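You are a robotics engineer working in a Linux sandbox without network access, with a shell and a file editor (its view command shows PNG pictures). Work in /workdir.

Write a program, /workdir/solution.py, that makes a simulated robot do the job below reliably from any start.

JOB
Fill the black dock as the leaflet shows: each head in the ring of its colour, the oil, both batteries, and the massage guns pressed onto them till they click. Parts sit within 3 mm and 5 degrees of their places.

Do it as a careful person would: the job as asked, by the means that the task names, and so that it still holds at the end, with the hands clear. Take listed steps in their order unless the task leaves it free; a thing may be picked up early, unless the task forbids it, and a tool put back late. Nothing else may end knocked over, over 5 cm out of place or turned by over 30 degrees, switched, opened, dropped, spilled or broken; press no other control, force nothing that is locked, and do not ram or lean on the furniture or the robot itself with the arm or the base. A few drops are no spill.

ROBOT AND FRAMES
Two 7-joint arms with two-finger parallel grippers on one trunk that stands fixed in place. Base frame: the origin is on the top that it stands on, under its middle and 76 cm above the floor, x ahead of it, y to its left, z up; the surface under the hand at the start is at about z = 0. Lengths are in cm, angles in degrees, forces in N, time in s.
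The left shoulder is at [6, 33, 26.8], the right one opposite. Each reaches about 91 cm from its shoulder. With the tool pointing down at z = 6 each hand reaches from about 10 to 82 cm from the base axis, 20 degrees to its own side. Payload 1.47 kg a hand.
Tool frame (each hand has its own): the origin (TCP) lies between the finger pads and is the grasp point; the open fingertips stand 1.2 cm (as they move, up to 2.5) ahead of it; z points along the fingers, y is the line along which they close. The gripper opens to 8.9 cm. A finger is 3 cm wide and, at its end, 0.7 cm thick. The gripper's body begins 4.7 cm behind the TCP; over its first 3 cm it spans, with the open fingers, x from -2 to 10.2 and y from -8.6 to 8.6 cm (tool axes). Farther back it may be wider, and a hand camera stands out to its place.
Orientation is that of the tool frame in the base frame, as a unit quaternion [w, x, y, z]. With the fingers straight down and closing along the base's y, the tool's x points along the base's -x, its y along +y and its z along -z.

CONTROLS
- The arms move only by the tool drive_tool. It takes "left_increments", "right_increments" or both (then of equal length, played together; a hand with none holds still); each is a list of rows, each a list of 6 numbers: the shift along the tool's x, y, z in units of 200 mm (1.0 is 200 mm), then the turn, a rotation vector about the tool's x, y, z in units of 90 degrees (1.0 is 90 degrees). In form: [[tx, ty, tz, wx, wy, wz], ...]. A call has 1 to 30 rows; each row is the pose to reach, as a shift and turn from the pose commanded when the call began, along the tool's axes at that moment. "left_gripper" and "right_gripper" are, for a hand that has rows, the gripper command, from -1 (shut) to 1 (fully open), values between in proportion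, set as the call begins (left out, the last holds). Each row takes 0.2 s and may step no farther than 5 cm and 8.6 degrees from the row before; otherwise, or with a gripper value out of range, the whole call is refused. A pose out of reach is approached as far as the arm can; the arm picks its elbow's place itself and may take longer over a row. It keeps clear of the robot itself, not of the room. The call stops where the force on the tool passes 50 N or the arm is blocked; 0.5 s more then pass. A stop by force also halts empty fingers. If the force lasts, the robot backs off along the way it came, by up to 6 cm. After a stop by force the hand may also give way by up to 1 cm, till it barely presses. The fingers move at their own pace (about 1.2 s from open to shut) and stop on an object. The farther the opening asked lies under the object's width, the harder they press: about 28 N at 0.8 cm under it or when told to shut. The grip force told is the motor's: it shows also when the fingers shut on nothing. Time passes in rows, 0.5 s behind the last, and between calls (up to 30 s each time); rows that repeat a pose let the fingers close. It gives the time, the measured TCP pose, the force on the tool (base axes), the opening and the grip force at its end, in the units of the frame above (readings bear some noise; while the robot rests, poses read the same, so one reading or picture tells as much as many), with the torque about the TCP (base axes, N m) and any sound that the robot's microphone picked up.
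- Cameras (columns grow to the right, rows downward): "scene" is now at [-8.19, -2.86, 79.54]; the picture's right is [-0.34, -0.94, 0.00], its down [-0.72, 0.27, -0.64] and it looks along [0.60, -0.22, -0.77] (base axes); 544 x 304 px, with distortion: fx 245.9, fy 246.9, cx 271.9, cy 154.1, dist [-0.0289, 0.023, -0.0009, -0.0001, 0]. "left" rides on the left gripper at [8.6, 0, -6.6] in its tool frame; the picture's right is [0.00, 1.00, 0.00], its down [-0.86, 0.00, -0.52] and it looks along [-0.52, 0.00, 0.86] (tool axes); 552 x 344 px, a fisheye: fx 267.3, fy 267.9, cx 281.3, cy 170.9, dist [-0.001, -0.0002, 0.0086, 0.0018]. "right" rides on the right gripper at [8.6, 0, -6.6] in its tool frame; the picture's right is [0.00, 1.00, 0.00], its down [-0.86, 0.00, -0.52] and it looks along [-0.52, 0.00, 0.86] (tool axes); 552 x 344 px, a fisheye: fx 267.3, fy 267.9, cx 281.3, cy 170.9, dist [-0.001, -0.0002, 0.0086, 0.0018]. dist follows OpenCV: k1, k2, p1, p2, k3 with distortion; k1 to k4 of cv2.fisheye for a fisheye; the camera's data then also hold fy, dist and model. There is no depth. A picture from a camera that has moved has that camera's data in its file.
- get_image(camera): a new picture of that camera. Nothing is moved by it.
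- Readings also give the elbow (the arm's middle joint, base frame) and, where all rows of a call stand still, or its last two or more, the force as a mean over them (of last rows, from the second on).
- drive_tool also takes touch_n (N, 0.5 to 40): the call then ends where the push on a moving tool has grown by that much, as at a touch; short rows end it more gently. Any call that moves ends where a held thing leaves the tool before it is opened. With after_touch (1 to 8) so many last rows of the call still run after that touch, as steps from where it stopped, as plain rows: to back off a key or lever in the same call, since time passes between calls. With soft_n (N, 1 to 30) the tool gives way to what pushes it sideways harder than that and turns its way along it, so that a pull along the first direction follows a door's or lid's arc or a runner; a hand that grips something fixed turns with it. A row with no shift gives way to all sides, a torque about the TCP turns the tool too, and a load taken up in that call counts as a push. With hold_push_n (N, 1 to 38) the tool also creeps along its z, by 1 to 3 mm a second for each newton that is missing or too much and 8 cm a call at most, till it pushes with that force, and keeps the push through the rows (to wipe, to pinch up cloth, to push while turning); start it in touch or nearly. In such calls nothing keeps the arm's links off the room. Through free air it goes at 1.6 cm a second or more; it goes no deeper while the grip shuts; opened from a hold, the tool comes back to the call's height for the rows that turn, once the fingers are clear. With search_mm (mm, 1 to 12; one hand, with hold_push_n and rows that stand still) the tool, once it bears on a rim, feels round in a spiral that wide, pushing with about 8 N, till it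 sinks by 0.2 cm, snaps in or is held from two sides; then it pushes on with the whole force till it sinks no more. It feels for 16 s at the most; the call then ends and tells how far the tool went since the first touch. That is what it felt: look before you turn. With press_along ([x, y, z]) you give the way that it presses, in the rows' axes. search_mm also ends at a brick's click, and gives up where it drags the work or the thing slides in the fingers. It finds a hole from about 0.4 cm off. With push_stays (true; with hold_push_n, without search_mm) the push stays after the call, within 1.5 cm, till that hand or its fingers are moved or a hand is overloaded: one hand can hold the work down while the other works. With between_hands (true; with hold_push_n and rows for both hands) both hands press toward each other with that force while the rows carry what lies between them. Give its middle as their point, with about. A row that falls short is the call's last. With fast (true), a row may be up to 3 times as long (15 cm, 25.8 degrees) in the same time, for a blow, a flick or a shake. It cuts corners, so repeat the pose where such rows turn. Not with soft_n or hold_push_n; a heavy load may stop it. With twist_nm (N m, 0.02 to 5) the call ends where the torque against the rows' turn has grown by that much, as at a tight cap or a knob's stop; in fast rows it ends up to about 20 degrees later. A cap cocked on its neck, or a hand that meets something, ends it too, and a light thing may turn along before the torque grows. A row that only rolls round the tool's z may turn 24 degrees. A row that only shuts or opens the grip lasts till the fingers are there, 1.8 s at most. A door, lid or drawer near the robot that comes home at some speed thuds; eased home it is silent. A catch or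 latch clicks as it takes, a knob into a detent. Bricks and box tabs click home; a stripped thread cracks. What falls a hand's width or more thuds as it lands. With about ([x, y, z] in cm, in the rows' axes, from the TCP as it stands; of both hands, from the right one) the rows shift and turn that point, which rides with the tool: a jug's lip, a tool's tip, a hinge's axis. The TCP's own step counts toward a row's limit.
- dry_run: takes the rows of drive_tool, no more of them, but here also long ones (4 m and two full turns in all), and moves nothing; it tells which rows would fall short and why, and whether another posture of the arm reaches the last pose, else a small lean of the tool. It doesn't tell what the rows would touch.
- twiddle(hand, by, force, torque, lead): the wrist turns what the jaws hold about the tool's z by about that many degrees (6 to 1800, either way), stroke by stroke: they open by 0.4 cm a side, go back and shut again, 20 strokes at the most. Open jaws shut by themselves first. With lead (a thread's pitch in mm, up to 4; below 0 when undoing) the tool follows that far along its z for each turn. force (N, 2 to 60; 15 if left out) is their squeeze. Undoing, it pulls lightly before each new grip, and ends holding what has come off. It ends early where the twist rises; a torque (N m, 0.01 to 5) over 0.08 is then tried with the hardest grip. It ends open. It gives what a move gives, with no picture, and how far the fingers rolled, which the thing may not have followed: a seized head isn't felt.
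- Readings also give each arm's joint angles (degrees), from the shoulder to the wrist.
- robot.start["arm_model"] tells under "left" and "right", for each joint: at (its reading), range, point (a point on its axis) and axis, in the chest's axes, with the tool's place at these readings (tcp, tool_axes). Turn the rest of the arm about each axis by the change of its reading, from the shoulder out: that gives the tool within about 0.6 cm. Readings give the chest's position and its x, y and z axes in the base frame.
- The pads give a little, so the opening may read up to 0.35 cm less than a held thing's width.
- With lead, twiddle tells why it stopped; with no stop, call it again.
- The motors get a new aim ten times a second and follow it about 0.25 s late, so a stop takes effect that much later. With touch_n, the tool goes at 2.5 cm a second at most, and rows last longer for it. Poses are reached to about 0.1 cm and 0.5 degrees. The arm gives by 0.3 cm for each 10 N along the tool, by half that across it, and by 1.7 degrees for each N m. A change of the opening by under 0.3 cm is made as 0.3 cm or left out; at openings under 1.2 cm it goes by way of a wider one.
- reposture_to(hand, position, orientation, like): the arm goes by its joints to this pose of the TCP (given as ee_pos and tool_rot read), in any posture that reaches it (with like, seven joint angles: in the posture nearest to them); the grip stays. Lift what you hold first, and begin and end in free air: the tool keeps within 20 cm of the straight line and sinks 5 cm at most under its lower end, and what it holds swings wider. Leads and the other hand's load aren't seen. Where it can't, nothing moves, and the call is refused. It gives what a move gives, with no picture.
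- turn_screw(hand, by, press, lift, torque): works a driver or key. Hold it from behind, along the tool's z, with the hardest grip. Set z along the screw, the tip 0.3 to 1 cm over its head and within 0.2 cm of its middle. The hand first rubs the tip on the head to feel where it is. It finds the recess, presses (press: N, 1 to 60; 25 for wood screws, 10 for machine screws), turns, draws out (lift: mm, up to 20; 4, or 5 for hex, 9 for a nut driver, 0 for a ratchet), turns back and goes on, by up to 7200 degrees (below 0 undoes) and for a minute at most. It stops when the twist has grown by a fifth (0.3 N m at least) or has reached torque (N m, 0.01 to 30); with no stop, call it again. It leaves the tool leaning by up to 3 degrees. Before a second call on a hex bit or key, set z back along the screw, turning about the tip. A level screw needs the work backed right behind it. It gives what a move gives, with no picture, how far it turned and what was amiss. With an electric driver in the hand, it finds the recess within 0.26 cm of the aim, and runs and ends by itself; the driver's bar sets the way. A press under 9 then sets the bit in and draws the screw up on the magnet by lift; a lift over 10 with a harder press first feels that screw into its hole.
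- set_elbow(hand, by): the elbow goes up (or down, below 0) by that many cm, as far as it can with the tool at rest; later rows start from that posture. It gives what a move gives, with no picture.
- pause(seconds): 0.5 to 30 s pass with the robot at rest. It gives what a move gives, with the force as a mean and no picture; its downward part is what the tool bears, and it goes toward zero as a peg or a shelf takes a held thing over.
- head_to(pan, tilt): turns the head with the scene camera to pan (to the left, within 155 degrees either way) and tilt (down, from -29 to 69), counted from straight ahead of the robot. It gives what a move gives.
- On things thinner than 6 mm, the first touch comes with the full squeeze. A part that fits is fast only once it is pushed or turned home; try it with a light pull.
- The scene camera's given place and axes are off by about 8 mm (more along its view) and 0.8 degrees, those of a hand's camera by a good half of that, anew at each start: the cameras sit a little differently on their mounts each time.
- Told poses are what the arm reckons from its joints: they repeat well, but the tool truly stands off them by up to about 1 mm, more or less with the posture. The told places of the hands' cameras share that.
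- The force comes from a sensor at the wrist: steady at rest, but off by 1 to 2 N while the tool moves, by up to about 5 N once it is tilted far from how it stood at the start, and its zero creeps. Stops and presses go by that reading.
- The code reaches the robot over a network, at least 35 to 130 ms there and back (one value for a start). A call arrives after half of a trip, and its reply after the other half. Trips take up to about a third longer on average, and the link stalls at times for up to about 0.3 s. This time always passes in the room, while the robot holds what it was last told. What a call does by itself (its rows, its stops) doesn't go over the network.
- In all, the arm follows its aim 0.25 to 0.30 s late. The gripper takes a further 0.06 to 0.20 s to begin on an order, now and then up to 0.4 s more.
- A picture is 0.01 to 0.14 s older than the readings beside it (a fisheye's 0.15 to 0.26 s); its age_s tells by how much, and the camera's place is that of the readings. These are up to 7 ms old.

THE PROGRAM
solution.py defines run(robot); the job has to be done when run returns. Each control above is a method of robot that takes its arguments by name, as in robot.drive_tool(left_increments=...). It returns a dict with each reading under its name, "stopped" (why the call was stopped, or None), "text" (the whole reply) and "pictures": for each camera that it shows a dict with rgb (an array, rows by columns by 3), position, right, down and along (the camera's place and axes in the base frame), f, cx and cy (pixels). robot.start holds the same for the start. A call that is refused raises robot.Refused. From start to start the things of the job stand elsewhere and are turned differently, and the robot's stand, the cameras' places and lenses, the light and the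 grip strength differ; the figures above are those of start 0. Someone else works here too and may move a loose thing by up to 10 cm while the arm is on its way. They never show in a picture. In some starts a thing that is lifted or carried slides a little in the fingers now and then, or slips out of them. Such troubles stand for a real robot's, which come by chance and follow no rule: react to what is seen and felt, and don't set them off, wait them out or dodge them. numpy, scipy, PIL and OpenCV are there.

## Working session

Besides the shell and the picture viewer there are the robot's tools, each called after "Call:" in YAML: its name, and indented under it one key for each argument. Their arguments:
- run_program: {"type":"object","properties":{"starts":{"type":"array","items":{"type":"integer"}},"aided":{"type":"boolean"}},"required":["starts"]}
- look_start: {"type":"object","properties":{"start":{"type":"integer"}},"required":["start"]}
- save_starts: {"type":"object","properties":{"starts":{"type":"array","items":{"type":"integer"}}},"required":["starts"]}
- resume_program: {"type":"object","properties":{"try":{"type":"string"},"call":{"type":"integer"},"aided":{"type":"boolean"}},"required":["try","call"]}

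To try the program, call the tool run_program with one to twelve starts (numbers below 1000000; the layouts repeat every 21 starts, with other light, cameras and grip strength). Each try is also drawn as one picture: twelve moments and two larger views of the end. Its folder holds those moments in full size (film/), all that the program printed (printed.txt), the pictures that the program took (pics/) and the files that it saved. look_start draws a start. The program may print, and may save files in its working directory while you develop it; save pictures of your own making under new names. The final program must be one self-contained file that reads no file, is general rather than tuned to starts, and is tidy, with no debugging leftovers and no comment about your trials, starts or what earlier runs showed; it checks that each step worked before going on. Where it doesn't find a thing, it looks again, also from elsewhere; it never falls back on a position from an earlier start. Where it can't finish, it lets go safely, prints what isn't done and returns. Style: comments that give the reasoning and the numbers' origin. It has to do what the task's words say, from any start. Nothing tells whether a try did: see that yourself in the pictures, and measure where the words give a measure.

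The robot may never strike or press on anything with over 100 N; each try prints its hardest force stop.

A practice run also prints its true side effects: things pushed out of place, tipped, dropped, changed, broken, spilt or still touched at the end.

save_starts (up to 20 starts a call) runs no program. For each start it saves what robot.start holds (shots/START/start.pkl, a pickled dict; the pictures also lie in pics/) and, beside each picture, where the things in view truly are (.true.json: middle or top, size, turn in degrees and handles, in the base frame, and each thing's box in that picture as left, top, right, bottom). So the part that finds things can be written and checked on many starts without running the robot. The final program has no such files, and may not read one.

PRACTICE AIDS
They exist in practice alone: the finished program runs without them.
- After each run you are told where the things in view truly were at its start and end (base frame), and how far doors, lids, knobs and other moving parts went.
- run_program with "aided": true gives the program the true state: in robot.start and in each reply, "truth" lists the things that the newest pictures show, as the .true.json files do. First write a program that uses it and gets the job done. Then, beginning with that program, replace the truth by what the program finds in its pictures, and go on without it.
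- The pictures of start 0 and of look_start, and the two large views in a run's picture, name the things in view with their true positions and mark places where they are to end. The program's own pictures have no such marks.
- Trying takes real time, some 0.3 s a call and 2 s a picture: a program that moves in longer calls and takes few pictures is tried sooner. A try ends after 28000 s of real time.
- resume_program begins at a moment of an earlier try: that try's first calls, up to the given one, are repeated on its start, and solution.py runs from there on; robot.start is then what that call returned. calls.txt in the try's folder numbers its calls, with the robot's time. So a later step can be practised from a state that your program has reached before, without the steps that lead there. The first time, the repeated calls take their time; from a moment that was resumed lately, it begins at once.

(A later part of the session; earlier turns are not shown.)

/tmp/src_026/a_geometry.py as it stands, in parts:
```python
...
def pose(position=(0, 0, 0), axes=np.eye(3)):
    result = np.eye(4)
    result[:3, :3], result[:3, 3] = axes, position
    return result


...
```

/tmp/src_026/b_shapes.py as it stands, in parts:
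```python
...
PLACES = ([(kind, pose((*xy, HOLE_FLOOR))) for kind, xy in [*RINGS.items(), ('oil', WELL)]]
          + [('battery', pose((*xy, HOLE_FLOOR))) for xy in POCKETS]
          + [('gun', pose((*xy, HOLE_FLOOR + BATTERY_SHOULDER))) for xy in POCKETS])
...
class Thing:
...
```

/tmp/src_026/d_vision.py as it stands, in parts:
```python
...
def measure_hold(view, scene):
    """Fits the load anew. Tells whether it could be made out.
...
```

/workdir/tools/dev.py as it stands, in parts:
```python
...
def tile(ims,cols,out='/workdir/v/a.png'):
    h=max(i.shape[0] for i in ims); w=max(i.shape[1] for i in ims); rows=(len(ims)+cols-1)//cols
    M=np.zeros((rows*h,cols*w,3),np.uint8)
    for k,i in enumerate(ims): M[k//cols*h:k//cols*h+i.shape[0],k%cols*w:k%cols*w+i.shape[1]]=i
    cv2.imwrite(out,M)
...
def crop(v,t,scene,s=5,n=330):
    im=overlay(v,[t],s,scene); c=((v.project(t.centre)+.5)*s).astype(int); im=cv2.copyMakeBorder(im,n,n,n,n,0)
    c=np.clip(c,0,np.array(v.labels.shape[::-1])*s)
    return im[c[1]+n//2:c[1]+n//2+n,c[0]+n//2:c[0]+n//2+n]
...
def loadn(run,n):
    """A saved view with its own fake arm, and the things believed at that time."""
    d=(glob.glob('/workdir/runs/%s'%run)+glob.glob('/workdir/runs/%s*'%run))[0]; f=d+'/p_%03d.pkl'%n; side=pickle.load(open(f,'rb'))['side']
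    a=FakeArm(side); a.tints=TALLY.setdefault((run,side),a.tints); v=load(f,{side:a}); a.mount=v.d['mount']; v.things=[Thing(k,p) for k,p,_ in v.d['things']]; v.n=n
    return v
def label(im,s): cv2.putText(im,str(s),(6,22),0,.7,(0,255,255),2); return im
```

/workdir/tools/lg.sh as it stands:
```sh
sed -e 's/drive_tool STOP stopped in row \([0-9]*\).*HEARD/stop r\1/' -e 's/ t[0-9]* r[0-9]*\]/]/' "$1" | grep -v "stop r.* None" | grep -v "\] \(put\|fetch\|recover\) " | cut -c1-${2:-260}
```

```bash
cd /workdir; sh tools/lg.sh runs/028_start100/log.txt 230 | awk 'NR>30' | head -150
```

```text
[c44]  check [12] oil 0.74/1 d0.11 a2.9  | battery 0.83/1 d0.17 a0.7  | gun 0.68/1 d0.27 a4.5  | bullet 0.90/1 d0.17 a2.3  | wedge 0.70/1 d0.40 a1.7  | tray 0.72/1 d0.10 a0.1 
[c46]  feel left 0.01 F [ 0.6 -0.2 -0.7] off [ 0.04 -0.02  0.03]
[c50]  hold 13 cushion ['0.32', '0.11', '0.17', '0.19', '0.24'] d [ 0. -0. -0.] rot [0. 0. 0.] w3.38 err[0.01 0.04 0.04] y0 t0/1
[c54]  hold 14 cushion ['0.68', '0.69', '0.68', '0.52', '0.49'] d [-0.19 -0.02  0.29] rot [ 0.  0. -0.] w3.38 err[ 0.07 -0.12 -0.35] y0 t90/91
[c54]  check [14] oil 0.62/1 d0.12 a0.8 
[c54] lower r cushion [ 46.  -32.9   3.3] y90 l45 c0.60 SPOT q[ 45.  17. -26. 133. -42.  57. 141.]
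[c57]  feel left 0.47 F [ 0.6 -0.2 -0.1] off [ 0.01 -0.01  0.47]
[c61]  check [15] oil 0.68/1 d0.01 a0.0  | cushion 0.78/1 d0.32 a0.9 err[-0.04 -0.13 -0.27] y-0 t89/90
[c61] go_home r 
[c65] take r cushion [ 45.9 -33.4   3.3] y-89 l29 c0.50 q[-18.  -6.  -1. 102.  -0.  84. -19.]
[c68]  check [16] oil 0.76/1 d0.09 a1.0  | cushion 0.69/1 d0.16 a0.1 err[-0.05 -0.11 -0.13] y-0 t89/90
[c70]  feel left -0.05 F [ 0.1 -0.2 -0.2] off [-0.   -0.05 -0.03]
[c74]  hold 17 cushion ['0.41', '0.41', '0.05', '0.44', '0.05'] d [0.07 0.01 0.07] rot [ 0. -0.  0.] w3.35 err[ 0.05 -0.1  -0.08] y-0 t90/90
[c78]  hold 18 cushion ['0.69', '0.69', '0.94', '0.88', '0.56'] d [-0.07 -0.02  0.58] rot [0.2 9.6 0.1] w3.35 err[ 0.56 -0.02 -0.48] y-0 t10/1
[c78]  check [18] dock 0.80/1 d0.09 a0.0 err[-0.05  0.07  0.02] y0 t0/0 | ball 0.93/1 d0.08 a0.9 
[c81]  hold 19 cushion ['0.94', '0.94', '0.94', '0.94', '0.83'] d [-0.04 -0.04  0.05] rot [0. 0. 0.] w3.35 err[ 0.5  -0.06 -0.63] y-0 t0/10
[c81]  check [19] dock 0.81/1 d0.03 a0.0 err[-0.02  0.07  0.02] y0 t0/0 | ball 0.90/1 d0.02 a0.4 
[c81] lower r cushion [ 61.3 -12.3   7.2] y170 l50 c0.97 q[   8.   21.   18.  122. -105.   33.  126.]
[c83]  feel left 2.26 F [ 1.1 -1.   1. ] off [0.04 0.03 2.26]
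[c84]    SEARCH time: 246.6 left_ee_pos: [44.99, 40.0, 35.96] left_tool_rot: [0.0, 1.0, -0.001, -0.001] left_wrist_force: [0.2, 0.5, -0.1] left_mean force: [0.31, 0.4, 0.0] left_wrist_torque: [-0.09, 0.01, -0.01] left_width: 8.89 
Looking again: the cushion did not go into its place
[c86] survey r 
[c90]  hold 20 cushion ['0.12', '0.06', '0.12', '0.13', '0.14'] d [ 0.  0. -0.] rot [ 0. -0.  0.] w3.35 err[-0.04  0.39 -0.67] y-0 t62/72
[c93]  hold 21 cushion ['0.21', '0.18', '0.41', '0.13', '0.13'] d [ 0. -0.  0.] rot [-0.  0. -0.] w3.35 err[-0.11  0.02 -0.76] y0 t43/53
[c96]  hold 22 cushion ['0.25', '0.16', '0.17', '0.12', '0.47'] d [-0. -0. -0.] rot [0. 0. 0.] w3.35 err[-0.02 -0.32 -0.69] y0 t62/73
[c96]  search [20, 21, 22] [ 62. -20.   3.] not:  hunches []
      found dock 0.82 [ 62.15 -20.1    1.42] yaw 95 tilt 0 err[0.05 0.1  0.02] y0 t0/0 
[c96]  check [20, 21, 22] dock 0.82/3 d0.00 a0.0 err[0.05 0.1  0.02] y0 t0/0
[c97]    elbow [ -2.  28.  33.  78. -26.  84. -60.] [ 10.  26.  16.  78. -18.  82. -65.]
[c100]  hold 23 cushion ['0.90', '0.90', '0.60', '0.91', '0.31'] d [0.08 0.06 0.04] rot [-0.  0.  0.] w3.35 err[ 0.29  0.43 -0.61] y-0 t0/10
[c100]  check [23] dock 0.88/1 d0.09 a0.0 err[0.1  0.02 0.02] y0 t0/0
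[c100] lower r cushion [ 45.2 -25.4   6.3] y-120 l50 c1.60 SPOT q[  -8.   -3.    1.  153.   85.   45. -140.]
[c103]  feel left 0.30 F [-0.2 -0.3  1.1] off [-0.04  0.02  0.3 ]
[c107]  check [24] dock 0.83/1 d0.03 a0.1 err[0.12 0.02 0.02] y0 t0/0 | LOST cushion 0.00/1 d0.93 a0.0 err[-3.14 -5.09 -0.05] y0 t0/180
[c107] survey r 
[c112]    elbow [-47. -15.  50. 126.   8.  62.  65.] [-20. -10.  25. 126.   0.  62.  72.]
[c118]  search [25, 26, 27] [ 46. -24.   3.] not:  hunches []
      found cushion 0.63 [ 49.6  -18.05   3.05] yaw 175 tilt 180 err[ 0.    0.05 -0.05] y-0 t180/180 
[c118]  check [25, 26, 27] dock 0.80/3 d0.12 a0.2 err[0.06 0.12 0.02] y0 t0/0 | cushion 0.64/3 d0.11 a0.7 err[0.   0.05 0.06] y-0 t180/180
[c118] go_home r 
[c121] take r cushion [ 48.8 -17.1   6.2] y-50 l45 c1.14 q[-15.  -6.  -5. 102.  -1.  84. -19.]
[c125]  check [28] dock 0.48/1 d0.02 a0.2 err[0.04 0.1  0.02] y0 t0/0 | cushion 0.58/1 d0.77 a5.4 err[ 0.47 -0.56 -0.17] y-0 t175/180
[c126]    elbow [ 10.  13.  36. 131. -62.  64. -42.] [ 10.  13.  36. 131. -62.  64. -42.]
[c126] go_home r 
[c127]    elbow [ 10.  13.  36. 131. -62.  64. -42.] [ 10.  13.  36. 131. -62.  64. -42.]
[c131] take r cushion [ 51.1 -18.6   6.1] y175 l41 c0.85 q[-20.  -6.   1. 102.   0.  84. -20.]
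[c134]  check [29] cushion 0.83/1 d0.90 a5.1 err[-0.21  0.03 -0.1 ] y-0 t180/180
[c134] go_home r 
[c136] take r cushion [ 48.5 -17.1   6.2] y-49 l45 c1.32 q[-19.  -6.  -1. 102.   0.  84. -20.]
[c140]  check [30] dock 0.44/1 d0.06 a0.0 err[0.11 0.1  0.02] y0 t0/0 | cushion 0.58/1 d0.82 a6.1 err[ 0.46 -0.45 -0.1 ] y-0 t174/180
[c141]    elbow [ 10.  12.  37. 132. -63.  64. -42.] [ 10.  12.  37. 132. -63.  64. -42.]
[c141] go_home r 
[c142]    elbow [ 10.  12.  37. 132. -63.  64. -42.] [ 10.  12.  37. 132. -63.  64. -42.]
[c146] take r cushion [ 51.  -18.4   6.4] y176 l40 c1.25 q[-20.  -6.   0. 102.   0.  84. -19.]
[c149]  check [31] cushion 0.78/1 d0.84 a5.7 err[-0.21  0.02 -0.11] y-0 t179/180
[c149] go_home r 
[c151] take r cushion [ 48.5 -17.1   6.2] y-48 l46 c1.40 q[-21.  -6.   2. 102.   0.  84. -20.]
[c155]  check [32] dock 0.48/1 d0.04 a0.1 err[0.08 0.07 0.02] y0 t0/0 | cushion 0.60/1 d0.92 a3.8 err[ 0.5  -0.55 -0.17] y0 t176/180
[c156]    elbow [  7.  12.  40. 133. -63.  63. -41.] [  7.  12.  40. 133. -63.  63. -41.]
[c156] go_home r 
[c157]    elbow [  7.  12.  40. 133. -63.  63. -41.] [  7.  12.  40. 133. -63.  63. -41.]
[c161] take r cushion [ 51.2 -18.6   6.3] y176 l41 c0.88 q[-19.  -6.  -0. 102.  -0.  84. -19.]
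[c164]  check [33] cushion 0.79/1 d0.96 a3.9 err[-0.26  0.02 -0.12] y-0 t179/180
[c164] go_home r 
[c166] take r cushion [ 48.5 -17.1   6.2] y-48 l45 c1.43 q[-19.  -6.  -1. 102.   0.  84. -20.]
[c170]  check [34] dock 0.43/1 d0.04 a0.1 err[0.05 0.1  0.02] y0 t0/0 | cushion 0.58/1 d0.71 a5.6 err[ 0.34 -0.35 -0.06] y-0 t174/180
[c171]    elbow [  9.  11.  37. 134. -63.  62. -42.] [  9.  11.  37. 134. -63.  62. -42.]
[c171] go_home r 
[c172]    elbow [  9.  11.  37. 134. -63.  62. -42.] [  9.  11.  37. 134. -63.  62. -42.]
[c176] take r cushion [ 50.9 -18.3   6.4] y177 l40 c1.23 q[-20.  -6.   0. 102.  -0.  84. -20.]
[c179]  check [35] cushion 0.84/1 d0.73 a5.7 err[-0.24  0.03 -0.13] y-0 t179/180
[c179] go_home r 
[c181] take r cushion [ 48.5 -17.2   6.2] y-47 l45 c1.43 q[-18.  -6.  -2. 102.  -0.  84. -20.]
[c185]  check [36] dock 0.40/1 d0.09 a0.2 err[-0.03  0.09  0.02] y0 t0/0 | cushion 0.60/1 d0.85 a6.0 err[ 0.44 -0.47 -0.11] y0 t174/180
[c186]    elbow [  8.  11.  38. 134. -64.  62. -42.] [  8.  11.  38. 134. -64.  62. -42.]
[c186] go_home r 
[c187]    elbow [  8.  11.  38. 134. -64.  62. -42.] [  8.  11.  38. 134. -64.  62. -42.]
[c191] take r cushion [ 51.  -18.4   6.2] y179 l40 c1.02 q[-21.  -6.   1. 102.   0.  84. -20.]
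[c194]  check [37] cushion 0.81/1 d0.88 a5.9 err[-0.28  0.04 -0.11] y-0 t180/180
[c194] go_home r 
[c196] take r cushion [ 48.4 -17.2   6.2] y-45 l45 c1.40 q[-20.  -6.   1. 102.   0.  84. -20.]
[c200]  check [38] dock 0.44/1 d0.13 a0.1 err[0.09 0.1  0.02] y0 t0/0 | cushion 0.56/1 d0.92 a4.1 err[ 0.49 -0.45 -0.17] y0 t176/180
[c201]    elbow [  7.   9.  39. 136. -63.  60. -44.] [  7.   9.  39. 136. -63.  60. -44.]
[c201] go_home r 
[c202]    elbow [  7.   9.  39. 136. -63.  60. -44.] [  7.   9.  39. 136. -63.  60. -44.]
[c206] take r cushion [ 51.2 -18.4   6.3] y-180 l42 c0.82 q[-20.  -6.   1. 102.   0.  84. -20.]
[c209]  check [39] cushion 0.79/1 d0.81 a3.5 err[-0.16  0.01 -0.09] y-0 t179/180
[c209] go_home r 
[c211] take r cushion [ 48.5 -17.2   6.2] y-43 l46 c1.49 q[-18.  -6.  -2. 102.  -0.  84. -20.]
[c215]  check [40] dock 0.44/1 d0.05 a0.1 err[0.05 0.11 0.02] y0 t0/0 | cushion 0.56/1 d0.83 a5.2 err[ 0.52 -0.46 -0.17] y0 t175/180
[c216]    elbow [  6.   8.  40. 138. -66.  58. -44.] [  6.   8.  40. 138. -66.  58. -44.]
[c216] go_home r 
[c217]    elbow [  6.   8.  40. 138. -66.  58. -44.] [  6.   8.  40. 138. -66.  58. -44.]
[c221] take r cushion [ 51.1 -18.3   6.1] y-177 l41 c0.82 q[-20.  -6.   1. 102.   0.  84. -20.]
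[c224]  check [41] cushion 0.79/1 d0.87 a4.5 err[-0.19  0.03 -0.1 ] y-0 t179/180
[c224] go_home r 
[c226] take r cushion [ 48.4 -17.2   6.2] y-40 l46 c1.56 q[-17.  -6.  -2. 102.  -0.  84. -20.]
[c230]  check [42] LOST dock 0.37/1 d0.05 a0.1 err[-0.    0.12  0.02] y0 t0/0 | cushion 0.59/1 d0.59 a3.3 err[ 0.31 -0.26 -0.11] y-0 t177/180
[c231]    elbow [  4.   7.  41. 140. -68.  56. -43.] [  4.   7.  41. 140. -68.  56. -43.]
[c231] survey r 
[c232]    elbow [  4.   7.  41. 140. -68.  56. -43.] [  4.   7.  41. 140. -68.  56. -43.]
[c240]    elbow [-20.   4.  33. 119.  -3.  34.   2.] [-20.   4.  33. 119.  -3.  34.   2.]
[c243]  search [43, 44, 45] [ 62. -20.   3.] not:  hunches []
      found dock 0.83 [ 62.14 -20.12   1.42] yaw 95 tilt 0 err[0.04 0.08 0.02] y0 t0/0 
[c243]  check [43, 44, 45] cushion 0.52/2 d0.46 a3.7 err[-0.04  0.04 -0.01] y0 t179/180 | dock 0.84/3 d0.00 a0.0 err[0.04 0.07 0.02] y0 t0/0
[c244]    elbow [-16.  28.  43.  86. -16.  71. -65.] [ -9.  26.  34.  87. -10.  70. -68.]
[c244] go_home r 
[c245]    elbow [ -9.  26.  34.  87. -10.  70. -68.] [  6.  23.  13.  87.  -1.  70. -74.]
[c248] take r cushion [ 48.6 -17.3   6.2] y-38 l45 c1.45 q[-13.  -6.  -6. 102.  -0.  84. -19.]
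[c252]  check [46] cushion 0.58/1 d0.81 a5.6 err[ 0.59 -0.44 -0.17] y0 t175/180 | dock 0.38/1 d0.06 a0.1 err[0.1  0.1  0.02] y0 t0/0
[c253]    elbow [  4.   5.  40. 140. -67.  54. -48.] [  4.   5.  40. 140. -67.  54. -48.]
[c253] go_home r 
[c254]    elbow [  4.   5.  40. 140. -67.  54. -48.] [  4.   5.  40. 140. -67.  54. -48.]
[c258] take r cushion [ 51.  -19.2   6.1] y144 l40 c0.57 q[-20.  -6.   1. 102.   0.  84. -20.]
[c261]  check [47] cushion 0.70/1 d0.93 a4.4 err[-0.14  0.12 -0.07] y0 t179/180 | dock 0.92/1 d0.05 a0.1 err[0.08 0.04 0.02] y0 t0/0
[c261] go_home r 
[c264] take r cushion [ 50.1 -16.9   6.2] y-125 l45 c0.67 q[-21.  -6.   1. 102.   0.  84. -20.]
[c267]  check [48] cushion 0.69/1 d0.36 a0.8 err[-0.21 -0.22 -0.12] y-0 t180/180 | dock 0.80/1 d0.17 a0.1 err[0.04 0.21 0.02] y0 t0/0
[c267] take r wedge [ 64.6 -60.    7.4] y2 l30 c0.25 q[ 20.  53.  21.  63. -30. 110. -14.]
[c272]  check [49] battery 0.84/1 d0.23 a1.1  | gun 0.97/1 d0.37 a4.1  | wedge 0.90/1 d0.46 a1.6 err[-0.03 -0.04 -0.01] y1 t0/0
[c272] take r wedge [ 64.6 -60.5   7.4] y4 l30 c0.25 q[-24.  22.  -4. 114.  42.  24. 114.]
[c275]  check [50] battery 0.85/1 d0.02 a0.0  | gun 0.96/1 d0.01 a0.0  | wedge 0.89/1 d0.02 a0.4 err[-0.01 -0.04 -0.01] y0 t0/0
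[c277]  feel left 0.72 F [-0.4 -1.2  0.4] off [-0.02 -0.05  0.82]
Looking again: the fingers met something short of the wedge
[c280] survey r 
[c290]  search [51, 52, 53] [ 66. -60.   3.] not:  hunches []
      found wedge 0.83 [ 66.48 -60.31   3.59] yaw 93 tilt 0 err[ 0.08 -0.01 -0.01] y-0 t0/0 
[c290]  check [51, 52, 53] battery 0.66/3 d0.10 a0.6 err[-0.    0.   -0.09] y1 t0/0 | gun 0.88/3 d0.13 a0.6 err[-0.   -0.07 -0.05] y1 t0/0 | bullet 0.90/2 d0.18 a0.2 err[0.05 0.09 0.01] y-0 t0/0 | tray 0.72/3 d0.10 a0.2 err[-0.1  
[c290] CANNOT LAY wedge
[c290] take r wedge [ 66.5 -60.3   6. ] y-177 l0 c1.60 q[-37.  27.  22.  84.  -7.  60. -73.]
[c293]  check [54] battery 0.77/1 d0.01 a1.6  | bullet 0.89/1 d0.07 a0.3  | tray 0.62/1 d0.05 a0.0  | wedge 0.88/1 d0.05 a1.3 err[ 0.13  0.02 -0.02] y1 t0/0
[c295]  feel left -0.06 F [-0.7 -0.5 -0.3] off [ 0.03 -0.06 -0.06]
[c299]  hold 55 wedge ['0.87', '0.87', '0.38', '0.92', '0.47'] d [-0.03 -0.03 -0.09] rot [-0. -0.  0.] w4.18 err[0.08 0.09 0.07] y1 t0/0
[c302]  hold 56 wedge ['0.92', '0.92', '0.47', '0.92', '0.52'] d [-0.02  0.04  0.04] rot [-0. -0.  0.] w4.18 err[ 0.11 -0.02  0.01] y1 t0/0
[c302]  check [56] cushion 0.78/1 d0.30 a0.5  | dock 0.86/1 d0.16 a0.2 err[0.04 0.05 0.02] y0 t0/0
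[c302] lower r wedge [ 63.6 -20.    6.3] y-175 l0 c0.97 q[ -1.  31.  16.  97. -10.  53.  14.]
[c304]  feel left 0.79 F [-0.4 -0.1  0.2] off [ 0.06 -0.03  0.79]
[c308]  check [57] cushion 0.63/1 d0.19 a0.7  | dock 0.87/1 d0.01 a0.0 err[0.05 0.05 0.02] y0 t0/0 | wedge 0.96/1 d0.05 a0.6 err[ 0.03  0.02 -0.  ] y-0 t0/0
[c308] take r fork [65.5  9.9  6.5] y177 l15 c1.46 q[-0. 29. 16. 95. -9. 57. 13.]
[c311]  check [58] gun 0.89/1 d0.10 a0.7  | ball 1.00/1 d0.08 a0.2  | flat 0.95/1 d0.03 a0.3  | fork 0.80/1 d0.03 a0.7 err[ 0.07 -0.04  0.05] y-0 t0/0 | tray 0.86/1 d0.25 a0.1 
[c313]  feel left -0.04 F [-0.4 -0.6  0.1] off [-0.02  0.01 -0.04]
[c317]  hold 59 fork ['0.81', '0.81', '0.80', '0.81', '0.80'] d [-0.01 -0.   -0.  ] rot [-0. -0. -0.] w4.32 err[-0.06 -0.06 -0.02] y-1 t0/0
[c320]  hold 60 fork ['0.80', '0.80', '0.19', '0.12', '0.19'] d [-0.02 -0.02  0.05] rot [-0. -0. -0.] w4.32 err[-0.01 -0.05 -0.09] y-1 t0/1
[c320]  check [60] oil 0.78/1 d0.17 a0.3  | bullet 0.89/1 d0.08 a0.2  | dock 0.88/1 d0.04 a0.0 err[0.01 0.06 0.02] y0 t0/0 | wedge 0.82/1 d0.11 a0.6 
[c320] lower r fork [ 64.1 -27.5   7. ] y-175 l15 c0.96 q[ -7.  22.  13. 115. -10.  29.   7.]
[c322]  feel left 0.73 F [-0.5 -0.7  0.5] off [0.07 0.04 0.73]
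[c326]  check [61] oil 0.75/1 d0.03 a1.1  | bullet 0.85/1 d0.01 a0.3  | dock 0.91/1 d0.01 a0.0 err[0.01 0.07 0.02] y0 t0/0 | wedge 0.90/1 d0.07 a1.1  | fork 1.00/1 d0.04 a2.1 err[-0.02 -0.05  0.03] y0 t0/0
[c326] take r bullet [ 65.6 -44.3   5.6] y164 l0 c1.37 q[ -8.  16.  14. 119.  -7.  31.   5.]
[c329]  check [62] oil 0.73/1 d0.07 a0.4  | gun 0.99/1 d0.08 a0.4  | bullet 0.98/1 d0.09 a0.5 err[0.12 0.06 0.01] y0 t0/0 | tray 0.69/1 d0.15 a0.6  | fork 0.93/1 d0.06 a1.9 
[c331]  feel left -0.06 F [-0.4 -0.4  0. ] off [-0.07 -0.02 -0.06]
```

```bash
cd /workdir; cat tools/dev.py tools/sim.py; cat tools/laid.py
```

```text
import pickle,sys,glob,time,os
for f in sorted(glob.glob('/workdir/src/[a-z]_*.py')): exec(compile(open(f).read(),f,'exec'))
np.set_printoptions(precision=2,suppress=True,linewidth=200)
NAME={'massage gun dock':'dock','massage oil bottle':'oil','gun battery':'battery','massage gun':'gun','massage gun dock leaflet':'leaflet'}
def kind_of(n): return NAME.get(n) or ('tray' if n.endswith('parts tray') else n.split()[0] if n.endswith('massage head') else None)
class FakeArm:
    def __init__(s,side): s.side=side; s.mount=np.eye(4); s.load=None; s.tints=np.zeros((len(TINTS)-1,)*2)
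def load(f,arms):
    d=pickle.load(open(f,'rb')); a=arms[d['side']]; a.tool=d['tool']; a.opening=d['opening']
    a.load=Thing(d['load'],d['tool']@d['hold']) if d.get('load') else None; a.hold=d.get('hold')
    v=View(d['pic'],a); v.d=d; v.name=os.path.basename(f); return v
def true_things(views):
    T={}
    for v in views:
        for t in v.d['truth']:
            k=kind_of(t['name'])
            if k:
                c=SHAPES[k].centre*[1,1,0]+[0,0,t['size'][2]/2]
                th=Thing(k,pose(t['centre'])@turn(Z,t['yaw'])@pose(-c)); th.t=t; T[k,tuple(t['centre'])]=th
    return list(T.values())
def overlay(v,things,s=2,scene=None):
    im=cv2.resize(np.clip(v.rgb[:,:,::-1]*170,0,255).astype(np.uint8),None,fx=s,fy=s,interpolation=cv2.INTER_CUBIC)
    for t in things:
        P=v.outline(t,scene or things)[0]
        for u in (v.project(P)+.5)*s-.5: cv2.circle(im,tuple(np.round(u).astype(int)),0 if s<3 else 1,(255,0,255),-1)
    return im
PAL=np.array([(255,0,255),(90,140,170),(0,0,0),(70,70,70),(160,160,160),(255,255,255),(0,0,255),(0,128,255),(0,255,255),(0,200,0),(180,180,0),(255,60,0),(200,0,140)],np.uint8)
def tile(ims,cols,out='/workdir/v/a.png'):
    h=max(i.shape[0] for i in ims); w=max(i.shape[1] for i in ims); rows=(len(ims)+cols-1)//cols
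    M=np.zeros((rows*h,cols*w,3),np.uint8)
    for k,i in enumerate(ims): M[k//cols*h:k//cols*h+i.shape[0],k%cols*w:k%cols*w+i.shape[1]]=i
    cv2.imwrite(out,M)
def showm(a): return '%s %s'%(a.mount[:3,3],np.degrees(spin(a.mount)))
def crop(v,t,scene,s=5,n=330):
    im=overlay(v,[t],s,scene); c=((v.project(t.centre)+.5)*s).astype(int); im=cv2.copyMakeBorder(im,n,n,n,n,0)
    c=np.clip(c,0,np.array(v.labels.shape[::-1])*s)
    return im[c[1]+n//2:c[1]+n//2+n,c[0]+n//2:c[0]+n//2+n]
TALLY={}
def loadn(run,n):
    """A saved view with its own fake arm, and the things believed at that time."""
    d=(glob.glob('/workdir/runs/%s'%run)+glob.glob('/workdir/runs/%s*'%run))[0]; f=d+'/p_%03d.pkl'%n; side=pickle.load(open(f,'rb'))['side']
    a=FakeArm(side); a.tints=TALLY.setdefault((run,side),a.tints); v=load(f,{side:a}); a.mount=v.d['mount']; v.things=[Thing(k,p) for k,p,_ in v.d['things']]; v.n=n
    return v
def label(im,s): cv2.putText(im,str(s),(6,22),0,.7,(0,255,255),2); return im
exec(open('/workdir/tools/dev.py').read())
import json
def truth(s):
    seen={}
    for c in ['scene','right','left']:
        for t in json.load(open(f'/workdir/shots/{s}/pics/000_{c}.true.json'))['things']:
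            k=kind_of(t['name'])
            if k: seen[k,tuple(t['centre'])]=t
    T=[]
    for (k,_),t in seen.items():
        sh=SHAPES[k]
        if t.get('tilt'):
            if s in(2,14,16): p=[u.pose for u in loadn('016_start%d'%s,16).things if u.kind=='gun' and u.tilt>20][0]
            else: p=pose(t['centre'])@turn(Z,t['yaw'])@turn(Y,t['tilt'])@turn(Z,180)@pose(-sh.centre)
        else: p=pose(t['centre'])@turn(Z,t['yaw'])@pose(-sh.centre*[1,1,0]-[0,0,t['size'][2]/2])
        if k=='tray': p[2,3]=0
        if k=='leaflet': p=p@pose((0,-1.7,0))
        T.append(Thing(k,p))
    if s==16: T=loadn('016_start16',12).things
    if not any(t.kind=='leaflet' for t in T): T.append(Thing('leaflet',pose((26,-10,0))@turn(Z,90)))
    return T
CLUT=pickle.load(open('/workdir/runs/016_start14/p_016.pkl','rb'))['cluttered']
def ik(side,q,goal):
    lo,hi=JOINT_LOW.copy(),JOINT_HIGH.copy(); JOINT_LOW[:]=-999; JOINT_HIGH[:]=999
    r=follow(side,q,goal); JOINT_LOW[:]=lo; JOINT_HIGH[:]=hi; return r
class Robot:
    class Refused(Exception): pass
    def __init__(s):
        s.q={}; s.t={}; s.w={}; s.n=0
        for side in SHOULDERS: s.reposture_to(side); s.w[side]=8.9
        s.start=s.r()
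    def r(s):
        d=dict(stopped=None,time=0); s.n+=1
        for k in s.q:
            x,y,z,w=Rotation.from_matrix(s.t[k][:3,:3]).as_quat()
            d.update({k+'_tool_rot':[w,x,y,z],k+'_ee_pos':s.t[k][:3,3],k+'_joint angles':s.q[k],k+'_width':s.w.get(k,0),k+'_wrist_force':[0,0,0]})
        return d
    def reposture_to(s,hand,**k):
        q=np.array(Arm.HOMES[hand][1],float); s.t[hand]=hand_pose(Arm.HOMES[hand][0],180); s.q[hand]=ik(hand,q,glide(link_poses(hand,q)[-1]@STRETCHED_TOOL,s.t[hand]))[-1]; return s.r()
    def pause(s,**k): return s.r()
    def set_elbow(s,hand,by):
        el=lambda q:apply(link_poses(hand,q)[3],JOINT_POINTS[3])[2]
        for _ in range(30):
            best=s.q[hand]
            for d in(-3,3):
                q=ik(hand,s.q[hand]+np.eye(7)[2]*d,[s.t[hand]])
                if q and el(q[0])>el(best)+.03: best=q[0]
            if best is s.q[hand]: break
            s.q[hand]=best
        return s.r()
    def drive_tool(s,**k):
        side='left' if 'left_increments' in k else 'right'; rows=np.array(k[side+'_increments'])*([20]*3+[np.pi/2]*3)
        path=list(s.t[side]@nudge(rows))
        for a,b in zip([s.t[side]]+path,path):
            if gap(a,b)[0]>5 or gap(a,b)[1]>8.6: raise s.Refused('row too long %s'%(gap(a,b),))
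        if 'touch_n' in k and s.lowering and any(p[2,3]<s.lowering-.1 for p in path):
            for p in path:
                q=ik(side,s.q[side],[p])
                if q and p[2,3]>s.lowering-.1: s.q[side],s.t[side]=q[0],p
            return dict(s.r(),stopped='touch')
        for p in path:
            q=ik(side,s.q[side],[p])
            if q: s.q[side],s.t[side]=q[0],p
        if side+'_gripper' in k: s.w[side]=max((k[side+'_gripper']+1)/2*8.9,s.between)
        return s.r()
    between=lowering=0
def desc(t): return '(%.0f,%.0f) y%.0f l%.0f%s'%(*t[:2,3],yaw_and_lean(t)[0],lean_of(t),'^' if t[2,0]>.1 else 'v' if t[2,0]<-.1 else '')
def depth(st): return fingertip(st.width)-apply(st.hold,Z*[h for h,_,w in CONTACTS[st.part.kind] if w==st.width][0])[2]
class SimJob(Job):
    def __init__(s,T):
        s.robot=Robot(); Job.__init__(s,s.robot); w=s.world; w.everything=list(T); w.things=list(T); w.cluttered=CLUT; s.trace=[]
        w.dock=[t for t in T if t.kind=='dock'][0]; w.leaflet=[t for t in T if t.kind=='leaflet'][0]; s.right.calibrated=s.left.calibrated=True; w.check=w.aim=lambda *a:True
    def look(s):
        if s.arm.load: s.arm.load.pose=s.arm.tool@s.arm.hold
    def glance(s,t): s.look(); return True
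    def survey(s):
        for t in s.lost: s.world.add(t)
    def inspect(s): s.inspected=True
    def press(s,i): s.clicked.add(i)
    def take(s,st,path):
        s.robot.between=st.width; s.trace.append('%s d%.1f %s %s c%.1f'%(st.part.kind,depth(st),s.arm.side[0],desc(st.tool),st.clearance(s.rooms(s.arm,st.part).others))); Job.take(s,st,path)
    def lower(s,st,docking):
        s.trace[-1]+=' -> %s%s c%.1f q%s'%('DOCK' if docking else 'stand' if st.where[2,2]>.9 else 'lay',desc(st.tool),st.clearance(s.rooms(s.arm).others),s.arm.joints[[2,4,5]].round()); s.robot.lowering=st.tool[2,3]; Job.lower(s,st,docking); s.robot.between=s.robot.lowering=0
    def go(s,until=None,most=3):
        bad=0
        while s.task is not None and (until is None or s.task==until) and bad<most:
            try: s.step(); s.upsets_in_a_row=0
            except s.upsets as u: s.trace.append('!! %s'%u); bad+=1; s.upsets_in_a_row+=1; s.recover()
if __name__=='__main__':
  for s in map(int,sys.argv[1:]):
    j=SimJob(truth(s)); t0=time.time(); j.go()
    print('%d %.0fs undone %s'%(s,time.time()-t0,j.undone),' '.join(t[:3]+t.split()[1][1:] for t in j.trace if t[0]!='!'),*[t for t in j.trace if t[0]=='!' or 'DOCK' not in t or ' l (' in t or 'c0.' in t[:t.index('->')][-6:-2]+'' and float(t[:t.index('->')].split('c')[-1])<.6 or any(' l%d'%k in t for k in range(20,100))],sep='\n    ',flush=True)
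def from_saved(run,n):
    D=pickle.load(open(glob.glob('/workdir/runs/%s*'%run)[0]+'/p_%03d.pkl'%n,'rb')); T=[Thing(k,p) for k,p,_ in D['things']]
    j=SimJob(T); j.world.dock.riders=[t for t,(k,p,r) in zip(T,D['things']) if r]; j.world.cluttered=D['cluttered']
    s=D['side']; j.robot.q[s],j.robot.t[s],j.robot.w[s]=D['joints'],D['tool'],D['opening']; j.arm=getattr(j,s); j.arm.call('pause')
    if D['load']: j.arm.load,j.arm.hold,j.arm.width=Thing(D['load'],D['tool']@D['hold']),D['hold'],D['opening']
    return j


# dev only: gently lay some parts on the bare table first, to practise standing them up again
def plan_lays(job):
    if not hasattr(job,'lays'):
        rng=np.random.default_rng(int(abs(job.world.dock.centre[0])*1000))
        job.lays=set(rng.permutation(['cushion','wedge','fork','bullet','flat','ball','fork','wedge','battery'])[:3]); log('LAYS',job.lays)
_ways3=Job.ways
def ways3(self,part):
    plan_lays(self)
    if part.kind in self.lays and part.kind==self.wanted: return ['lay']
    return _ways3(self,part)
Job.ways=ways3
_lower3=Job.lower
def lower3(self,station,docking):
    self.lays.discard(station.part.kind)
    return _lower3(self,station,docking)
Job.lower=lower3
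_fetch3=Job.fetch
def fetch3(self,kind):
    plan_lays(self)
    if kind in self.lays:
        part=[p for p in self.world.loose_parts if p.kind==kind]; part.sort(key=lambda part: abs(part.centre[1]+33)-10*part.tilt)
        if not self.plan_for(part[0],np.inf): log('CANNOT LAY',kind); self.lays.discard(kind)
        else:
            arm,station,path=self.plan_for(part[0],np.inf); self.misses=0
            return self.take(station,path) if arm is self.arm else self.use(arm)
    return _fetch3(self,kind)
Job.fetch=fetch3
```

```bash
cd /workdir; sh tools/lg.sh runs/028_start100/log.txt 330 | awk 'NR>180' | grep -n -i "ball\|inspect\|Not done\|end\|CANNOT\|Looking" | head -50; ls runs/028_start100 | grep -v "^p_" ; tail -30 runs/028_start100/printed.txt | cut -c1-400
```

```text
3:[c338]  check [64] ball 0.97/1 d0.01 a0.3  | dock 0.81/1 d0.04 a0.0 err[0.04 0.07 0.02] y0 t0/0 | fork 0.93/1 d0.07 a1.5 
6:[c344]  check [65] ball 0.91/1 d0.03 a0.6  | dock 0.84/1 d0.02 a0.0 err[0.05 0.08 0.02] y0 t0/0 | fork 0.93/1 d0.07 a1.7  | bullet 0.97/1 d0.04 a0.1 err[-0.01  0.09  0.02] y0 t0/0
8:[c347]  check [66] ball 0.89/1 d0.07 a0.3  | flat 1.00/1 d0.02 a0.3 err[ 0.03  0.05 -0.01] y-0 t0/0 | tray 0.81/1 d0.12 a0.1 
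16:[c362] take r ball [64.7  1.8  6.2] y-174 l30 c1.06 q[ 25.  21. -12. 118. -33.  15.  55.]
17:[c365]  check [70] gun 0.75/1 d0.16 a1.2  | ball 1.00/1 d0.06 a0.2 err[-0.04  0.07 -0.06] y0 t0/0 | tray 0.64/1 d0.18 a0.0  | bullet 1.00/1 d0.07 a0.2 
19:[c371]  hold 71 ball ['1.00', '1.00', '0.99', '1.00', '0.46'] d [-0.09 -0.03 -0.04] rot [-0. -0. -0.] w4.07 err[0.03 0.02 0.03] y0 t0/1
20:[c375]  hold 72 ball ['0.92', '0.92', '0.89', '0.92', '0.48'] d [0.02 0.02 0.06] rot [-0. -0.  0.] w4.07 err[-0.    0.   -0.05] y-0 t30/30
22:[c375] lower r ball [46.  -7.2  5.6] y-90 l0 c1.60 SPOT q[  8.  13.  25. 126.  -8.  43. -51.]
24:[c381]  check [73] cushion 0.58/1 d0.73 a3.2  | ball 0.43/1 d1.49 a3.0 err[-0.21  1.18  0.55] y-0 t32/72
26:[c382] take r ball [47.2 -7.   4.4] y-64 l21 c1.17 q[  8.  10.  26. 124.  -6.  47. -53.]
27:[c385]  check [74] cushion 0.65/1 d0.47 a2.5  | ball 1.00/1 d1.34 a2.0 err[-0.08  0.69 -0.69] y-0 t34/72
29:[c386] take r ball [47.1 -7.5  3.1] y-106 l19 c0.14 q[ 30.  30.  10.  95. -14.  75. -72.]
30:[c389]  check [75] cushion 0.52/1 d0.29 a2.6  | ball 1.00/1 d0.12 a0.2 err[-0.07  0.6  -0.77] y-0 t34/72
32:[c395]  hold 76 ball ['0.82', '0.82', '0.97', '0.84', '0.47'] d [-0.03 -0.05 -0.02] rot [ 0.9 -3.6  0.2] w4.10 err[-0.11  0.5  -0.75] y-0 t37/72
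33:[c398]  hold 77 ball ['0.99', '0.99', '0.57', '0.34', '0.37'] d [-0.02  0.01 -0.07] rot [-0. -0. -0.] w4.10 err[ 0.75  0.36 -0.2 ] y0 t0/35
35:[c398] lower r ball [ 69.6 -27.    6.6] y-175 l19 c0.97 q[ 13.  29.  -8. 106.   5.  27.  -3.]
38:[c405]  check [78] dock 0.83/1 d0.02 a0.1 err[0.02 0.06 0.02] y0 t0/0 | fork 0.91/1 d0.07 a1.9  | bullet 1.00/1 d0.05 a0.0  | flat 0.78/1 d0.07 a0.1  | ball 0.68/1 d0.28 a0.1 err[ 1.39  0.44 -0.33] y-0 t0/75
76:[c483]  check [96] wedge 0.89/1 d0.08 a0.7  | fork 0.95/1 d0.04 a0.7  | flat 0.97/1 d0.06 a0.1  | ball 0.87/1 d0.78 a0.1  | oil 0.88/1 d0.06 a0.5 
79:[c489]  check [97] wedge 0.91/1 d0.06 a0.7  | fork 0.90/1 d0.03 a0.8  | flat 0.87/1 d0.09 a0.1  | ball 0.85/1 d0.69 a0.5  | oil 0.99/1 d0.05 a0.1  | battery 0.85/1 d0.06 a0.1 err[ 0.05  0.06 -0.1 ] y-1 t0/0
130:[c581]  check [111] dock 0.87/1 d0.02 a0.2 err[0.05 0.1  0.02] y0 t0/0 | fork 0.85/1 d0.02 a0.9  | flat 0.83/1 d0.08 a0.3  | ball 0.64/1 d0.45 a0.2  | gun 0.94/1 d0.22 a0.4 err[ 0.   -0.03  0.06] y0 t0/0
141:[c592] inspect r 
142:[c601]  check [112, 113, 114] dock 0.85/3 d0.02 a0.1 err[0.05 0.08 0.02] y0 t0/0 | wedge 0.76/3 d0.06 a0.5 err[ 0.    0.03 -0.05] y-2 t0/0 | fork 0.99/3 d0.09 a1.1 err[ 0.08 -0.04 -0.03] y0 t0/0 | bullet 0.97/3 d0.04 a0.1 err[ 0.    0.1  -0.02] y0 t0/0 | flat 0.77/3 d0.08 a0.1 err[ 0.07  0.09 -0.08] y0 t0/0 | LOST ball 0.72/3 d0
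145:      found ball 0.77 [ 69.92 -26.95   3.28] yaw 19 tilt 0 err[ 1.32  0.45 -1.02] y-0 t0/75 
150:[c621] take r ball [ 69.9 -27.    5.8] y-176 l0 c0.73 q[ 34. -13.  -8. 133.   1.  50. -76.]
151:[c624]  check [121] dock 0.78/1 d0.06 a0.0 err[0.02 0.06 0.02] y0 t0/0 | fork 0.92/1 d0.03 a0.9  | bullet 0.91/1 d0.04 a0.0  | flat 0.98/1 d0.08 a0.0  | ball 0.80/1 d0.03 a0.5 err[ 1.29  0.43 -1.02] y0 t0/75
153:[c630]  hold 122 ball ['0.63', '0.63', '0.46', '0.61', '0.46'] d [ 0.03 -0.02 -0.07] rot [-0. -0.  0.] w4.00 err[ 1.3   0.39 -1.06] y-0 t0/75
154:[c633]  hold 123 ball ['0.59', '0.59', '0.82', '0.60', '0.41'] d [-0.16 -0.03 -0.08] rot [  0.7 -10.5  -0.1] w4.00 err[ 1.04  0.4  -0.89] y0 t11/75
156:[c637]  hold 124 ball ['0.76', '0.76', '0.61', '0.73', '0.51'] d [-0.01  0.03 -0.  ] rot [-0.  0.  0.] w4.00 err[-0.92  0.87 -0.77] y0 t0/65
158:[c637] lower r ball [ 70.1 -27.2   6.6] y-55 l11 c0.92 q[  -3.   46.    8.   70.    4.   69. -124.]
160:[c644]  check [125] wedge 0.82/1 d0.03 a1.0  | fork 0.94/1 d0.04 a1.5  | flat 0.86/1 d0.12 a0.0  | ball 0.72/1 d0.39 a0.7 err[-1.05  0.91 -0.44] y0 t0/73
161:[c644] inspect r 
164:Not done: cushion
165:[c657] end
calls.txt
film
film.png
log.txt
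pics
printed.txt
solution.py
Looking again: the cushion did not go into its place
Looking again: the fingers met something short of the wedge
Not done: cushion
[c657 t1792 r1988] end
```

```bash
cd /workdir; sh tools/lg.sh runs/028_start100/log.txt 1200 | awk '/^\[c592/,0' | sed 's/ | /\n        /g' | cut -c1-200 | grep -v "^        \(wedge\|fork\|bullet\|flat\|oil\|gun\|battery\|dock\)"; sh tools/lg.sh runs/028_start100/log.txt 300 | awk '/^\[c398/,/^\[c405/'
```

```text
[c592] inspect r 
[c601]  check [112, 113, 114] dock 0.85/3 d0.02 a0.1 err[0.05 0.08 0.02] y0 t0/0
        LOST ball 0.72/3 d0.67 a1.1 err[ 1.33  0.45 -0.73] y-0 t0/75
        LOST cushion 0.35/1 d0.31 a8.3 err[-0.45  0.06 -0.02] y-0 t169/180
[c601] survey r 
[c611]  search [115, 116, 117] [ 70. -27.   3.] not: cushion 0.49 hunches []
      found ball 0.77 [ 69.92 -26.95   3.28] yaw 19 tilt 0 err[ 1.32  0.45 -1.02] y-0 t0/75 
[c611]  check [115, 116, 117] dock 0.82/3 d0.02 a0.0 err[0.03 0.09 0.02] y0 t0/0
        ball 0.75/3 d0.00 a0.0 err[ 1.32  0.45 -1.02] y0 t0/75
[c621]  search [118, 119, 120] [ 49. -18.   3.] not:  hunches []
      found cushion 0.63 [ 49.6  -18.06   3.06] yaw -171 tilt 179 err[-0.    0.04 -0.04] y-0 t179/180 
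[c621]  check [118, 119, 120] dock 0.84/1 d0.03 a0.0 err[0.06 0.1  0.02] y0 t0/0
        cushion 0.63/3 d0.10 a0.1 err[-0.    0.04  0.06] y0 t179/180
[c621] take r ball [ 69.9 -27.    5.8] y-176 l0 c0.73 q[ 34. -13.  -8. 133.   1.  50. -76.]
[c624]  check [121] dock 0.78/1 d0.06 a0.0 err[0.02 0.06 0.02] y0 t0/0
        ball 0.80/1 d0.03 a0.5 err[ 1.29  0.43 -1.02] y0 t0/75
[c626]  feel left -0.03 F [-0.4 -0.8 -0.4] off [-0.    0.01 -0.03]
[c630]  hold 122 ball ['0.63', '0.63', '0.46', '0.61', '0.46'] d [ 0.03 -0.02 -0.07] rot [-0. -0.  0.] w4.00 err[ 1.3   0.39 -1.06] y-0 t0/75
[c633]  hold 123 ball ['0.59', '0.59', '0.82', '0.60', '0.41'] d [-0.16 -0.03 -0.08] rot [  0.7 -10.5  -0.1] w4.00 err[ 1.04  0.4  -0.89] y0 t11/75
[c633]  check [123] dock 0.94/1 d0.04 a0.1 err[0.05 0.04 0.02] y0 t0/0
[c637]  hold 124 ball ['0.76', '0.76', '0.61', '0.73', '0.51'] d [-0.01  0.03 -0.  ] rot [-0.  0.  0.] w4.00 err[-0.92  0.87 -0.77] y0 t0/65
[c637]  check [124] wedge 0.85/1 d0.10 a1.7 
[c637] lower r ball [ 70.1 -27.2   6.6] y-55 l11 c0.92 q[  -3.   46.    8.   70.    4.   69. -124.]
[c640]  feel left 0.48 F [ 1.  -0.4  4.5] off [0.22 0.06 0.48]
[c644]  check [125] wedge 0.82/1 d0.03 a1.0 
        ball 0.72/1 d0.39 a0.7 err[-1.05  0.91 -0.44] y0 t0/73
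[c644] inspect r 
[c654]  check [126, 127, 128] dock 0.83/2 d0.05 a0.0 err[0.05 0.08 0.02] y0 t0/0
        cushion 0.41/2 d0.55 a10.4 err[-0.55  0.03 -0.11] y-0 t169/180
        ball 0.45/2 d0.35 a0.4 err[-0.89  0.72 -0.34] y0 t0/73
[c654] go_home r 
Not done: cushion
[c657] end
[c398]  hold 77 ball ['0.99', '0.99', '0.57', '0.34', '0.37'] d [-0.02  0.01 -0.07] rot [-0. -0. -0.] w4.10 err[ 0.75  0.36 -0.2 ] y0 t0/35
[c398]  check [77] dock 0.92/1 d0.01 a0.0 err[0.02 0.05 0.02] y0 t0/0 | bullet 0.94/1 d0.04 a0.2  | flat 0.93/1 d0.04 a0.3 
[c398] lower r ball [ 69.6 -27.    6.6] y-175 l19 c0.97 q[ 13.  29.  -8. 106.   5.  27.  -3.]
[c400]  feel left 2.24 F [ 0.5 -1.4  0.9] off [ 0.08 -0.03  2.24]
[c401]    SEARCH time: 1229.6 left_ee_pos: [45.0, 40.0, 35.95] left_tool_rot: [0.0, 1.0, -0.001, -0.001] left_wrist_force: [0.4, 0.7, -0.1] left_mean force: [0.42, 0.62, -0.18] left_wrist_torque: [-0.11, 0.03, 0.0] left_width: 8.89 left_finger_force: 0.0 left_joint angles: [-8.8, -15.6, -1.1, 111.4,
[c405]  check [78] dock 0.83/1 d0.02 a0.1 err[0.02 0.06 0.02] y0 t0/0 | fork 0.91/1 d0.07 a1.9  | bullet 1.00/1 d0.05 a0.0  | flat 0.78/1 d0.07 a0.1  | ball 0.68/1 d0.28 a0.1 err[ 1.39  0.44 -0.33] y-0 t0/75
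```

```bash
cd /workdir; cat > /tmp/a.py <<'E'
exec(open('/workdir/tools/dev.py').read())
ims=[]
for n in (76,77,78,121,122,123,124,125,126,127,128):
    try: v=loadn('028_start100',n)
    except Exception as e: print(n,e); continue
    t=[u for u in v.things if u.kind=='ball']
    t=t[0] if t else v.arm.load
    if t is None: t=Thing('ball',[u for u in v.things if u.kind=='dock'][0].pose@PLACES[5][1])
    ims.append(label(crop(v,t,v.things,s=3,n=330),n))
tile(ims,4)
E
python /tmp/a.py
```

```text
(no output)
```

View /workdir/v/a.png

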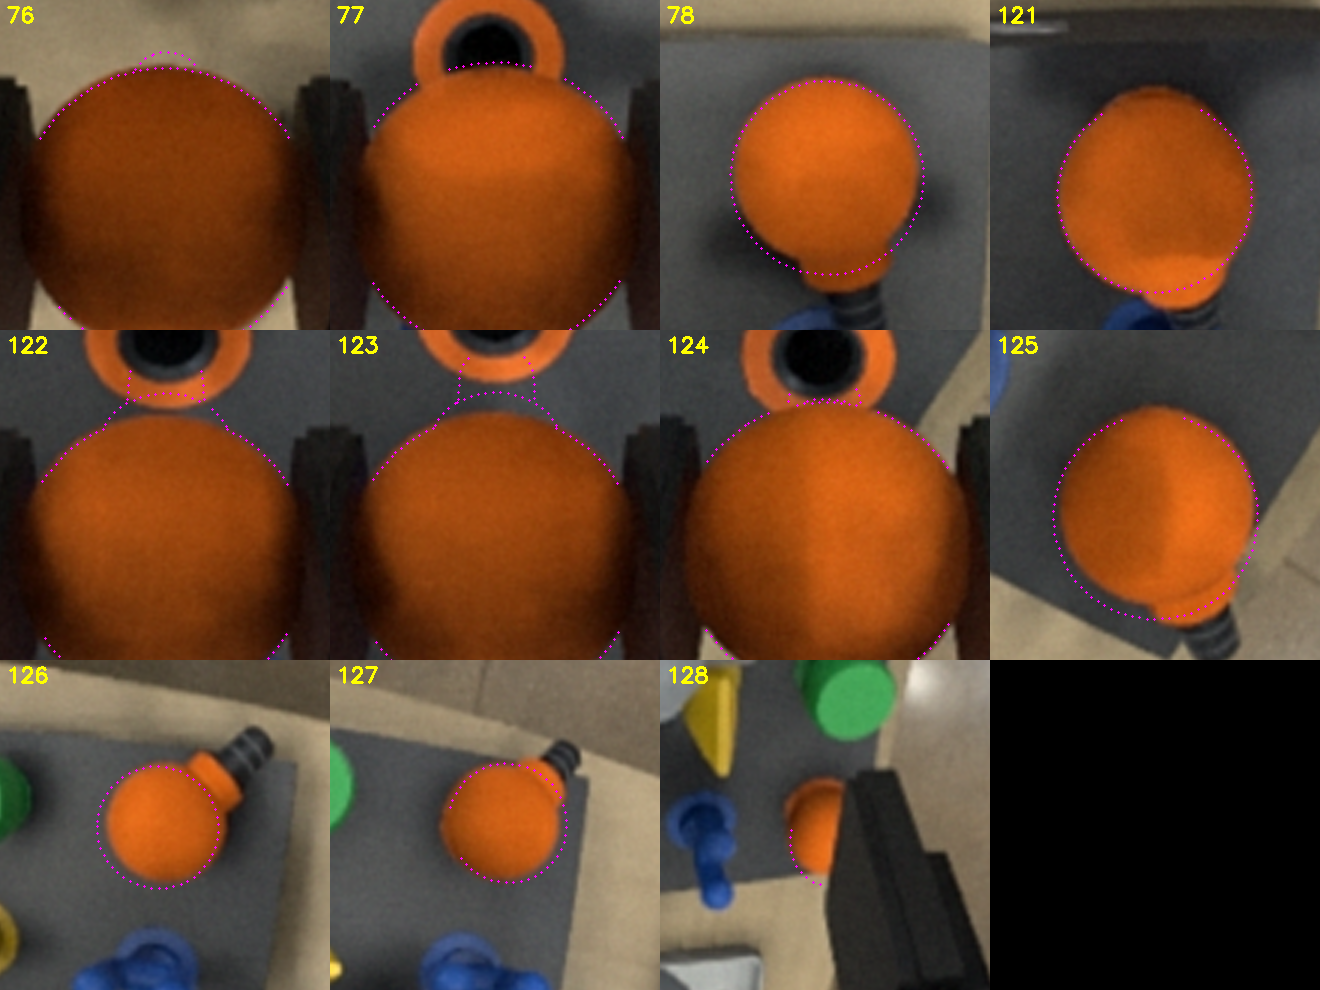

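```bash
cd /workdir; cat > /tmp/a.py <<'E'
exec(open('/workdir/tools/dev.py').read())
ims=[]
for n in (17,18,19,23):
    v=loadn('028_start100',n); a=v.arm
    ims.append(label(crop(v,a.load,v.things,s=3,n=440),n))
for n in (17,18,19,23):
    v=loadn('028_start100',n); a=v.arm
    measure_hold(v,v.things)
    ims.append(label(crop(v,a.load,v.things,s=3,n=440),'%d fit'%n))
tile(ims,4)
E
python /tmp/a.py
```

```text
(no output)
```

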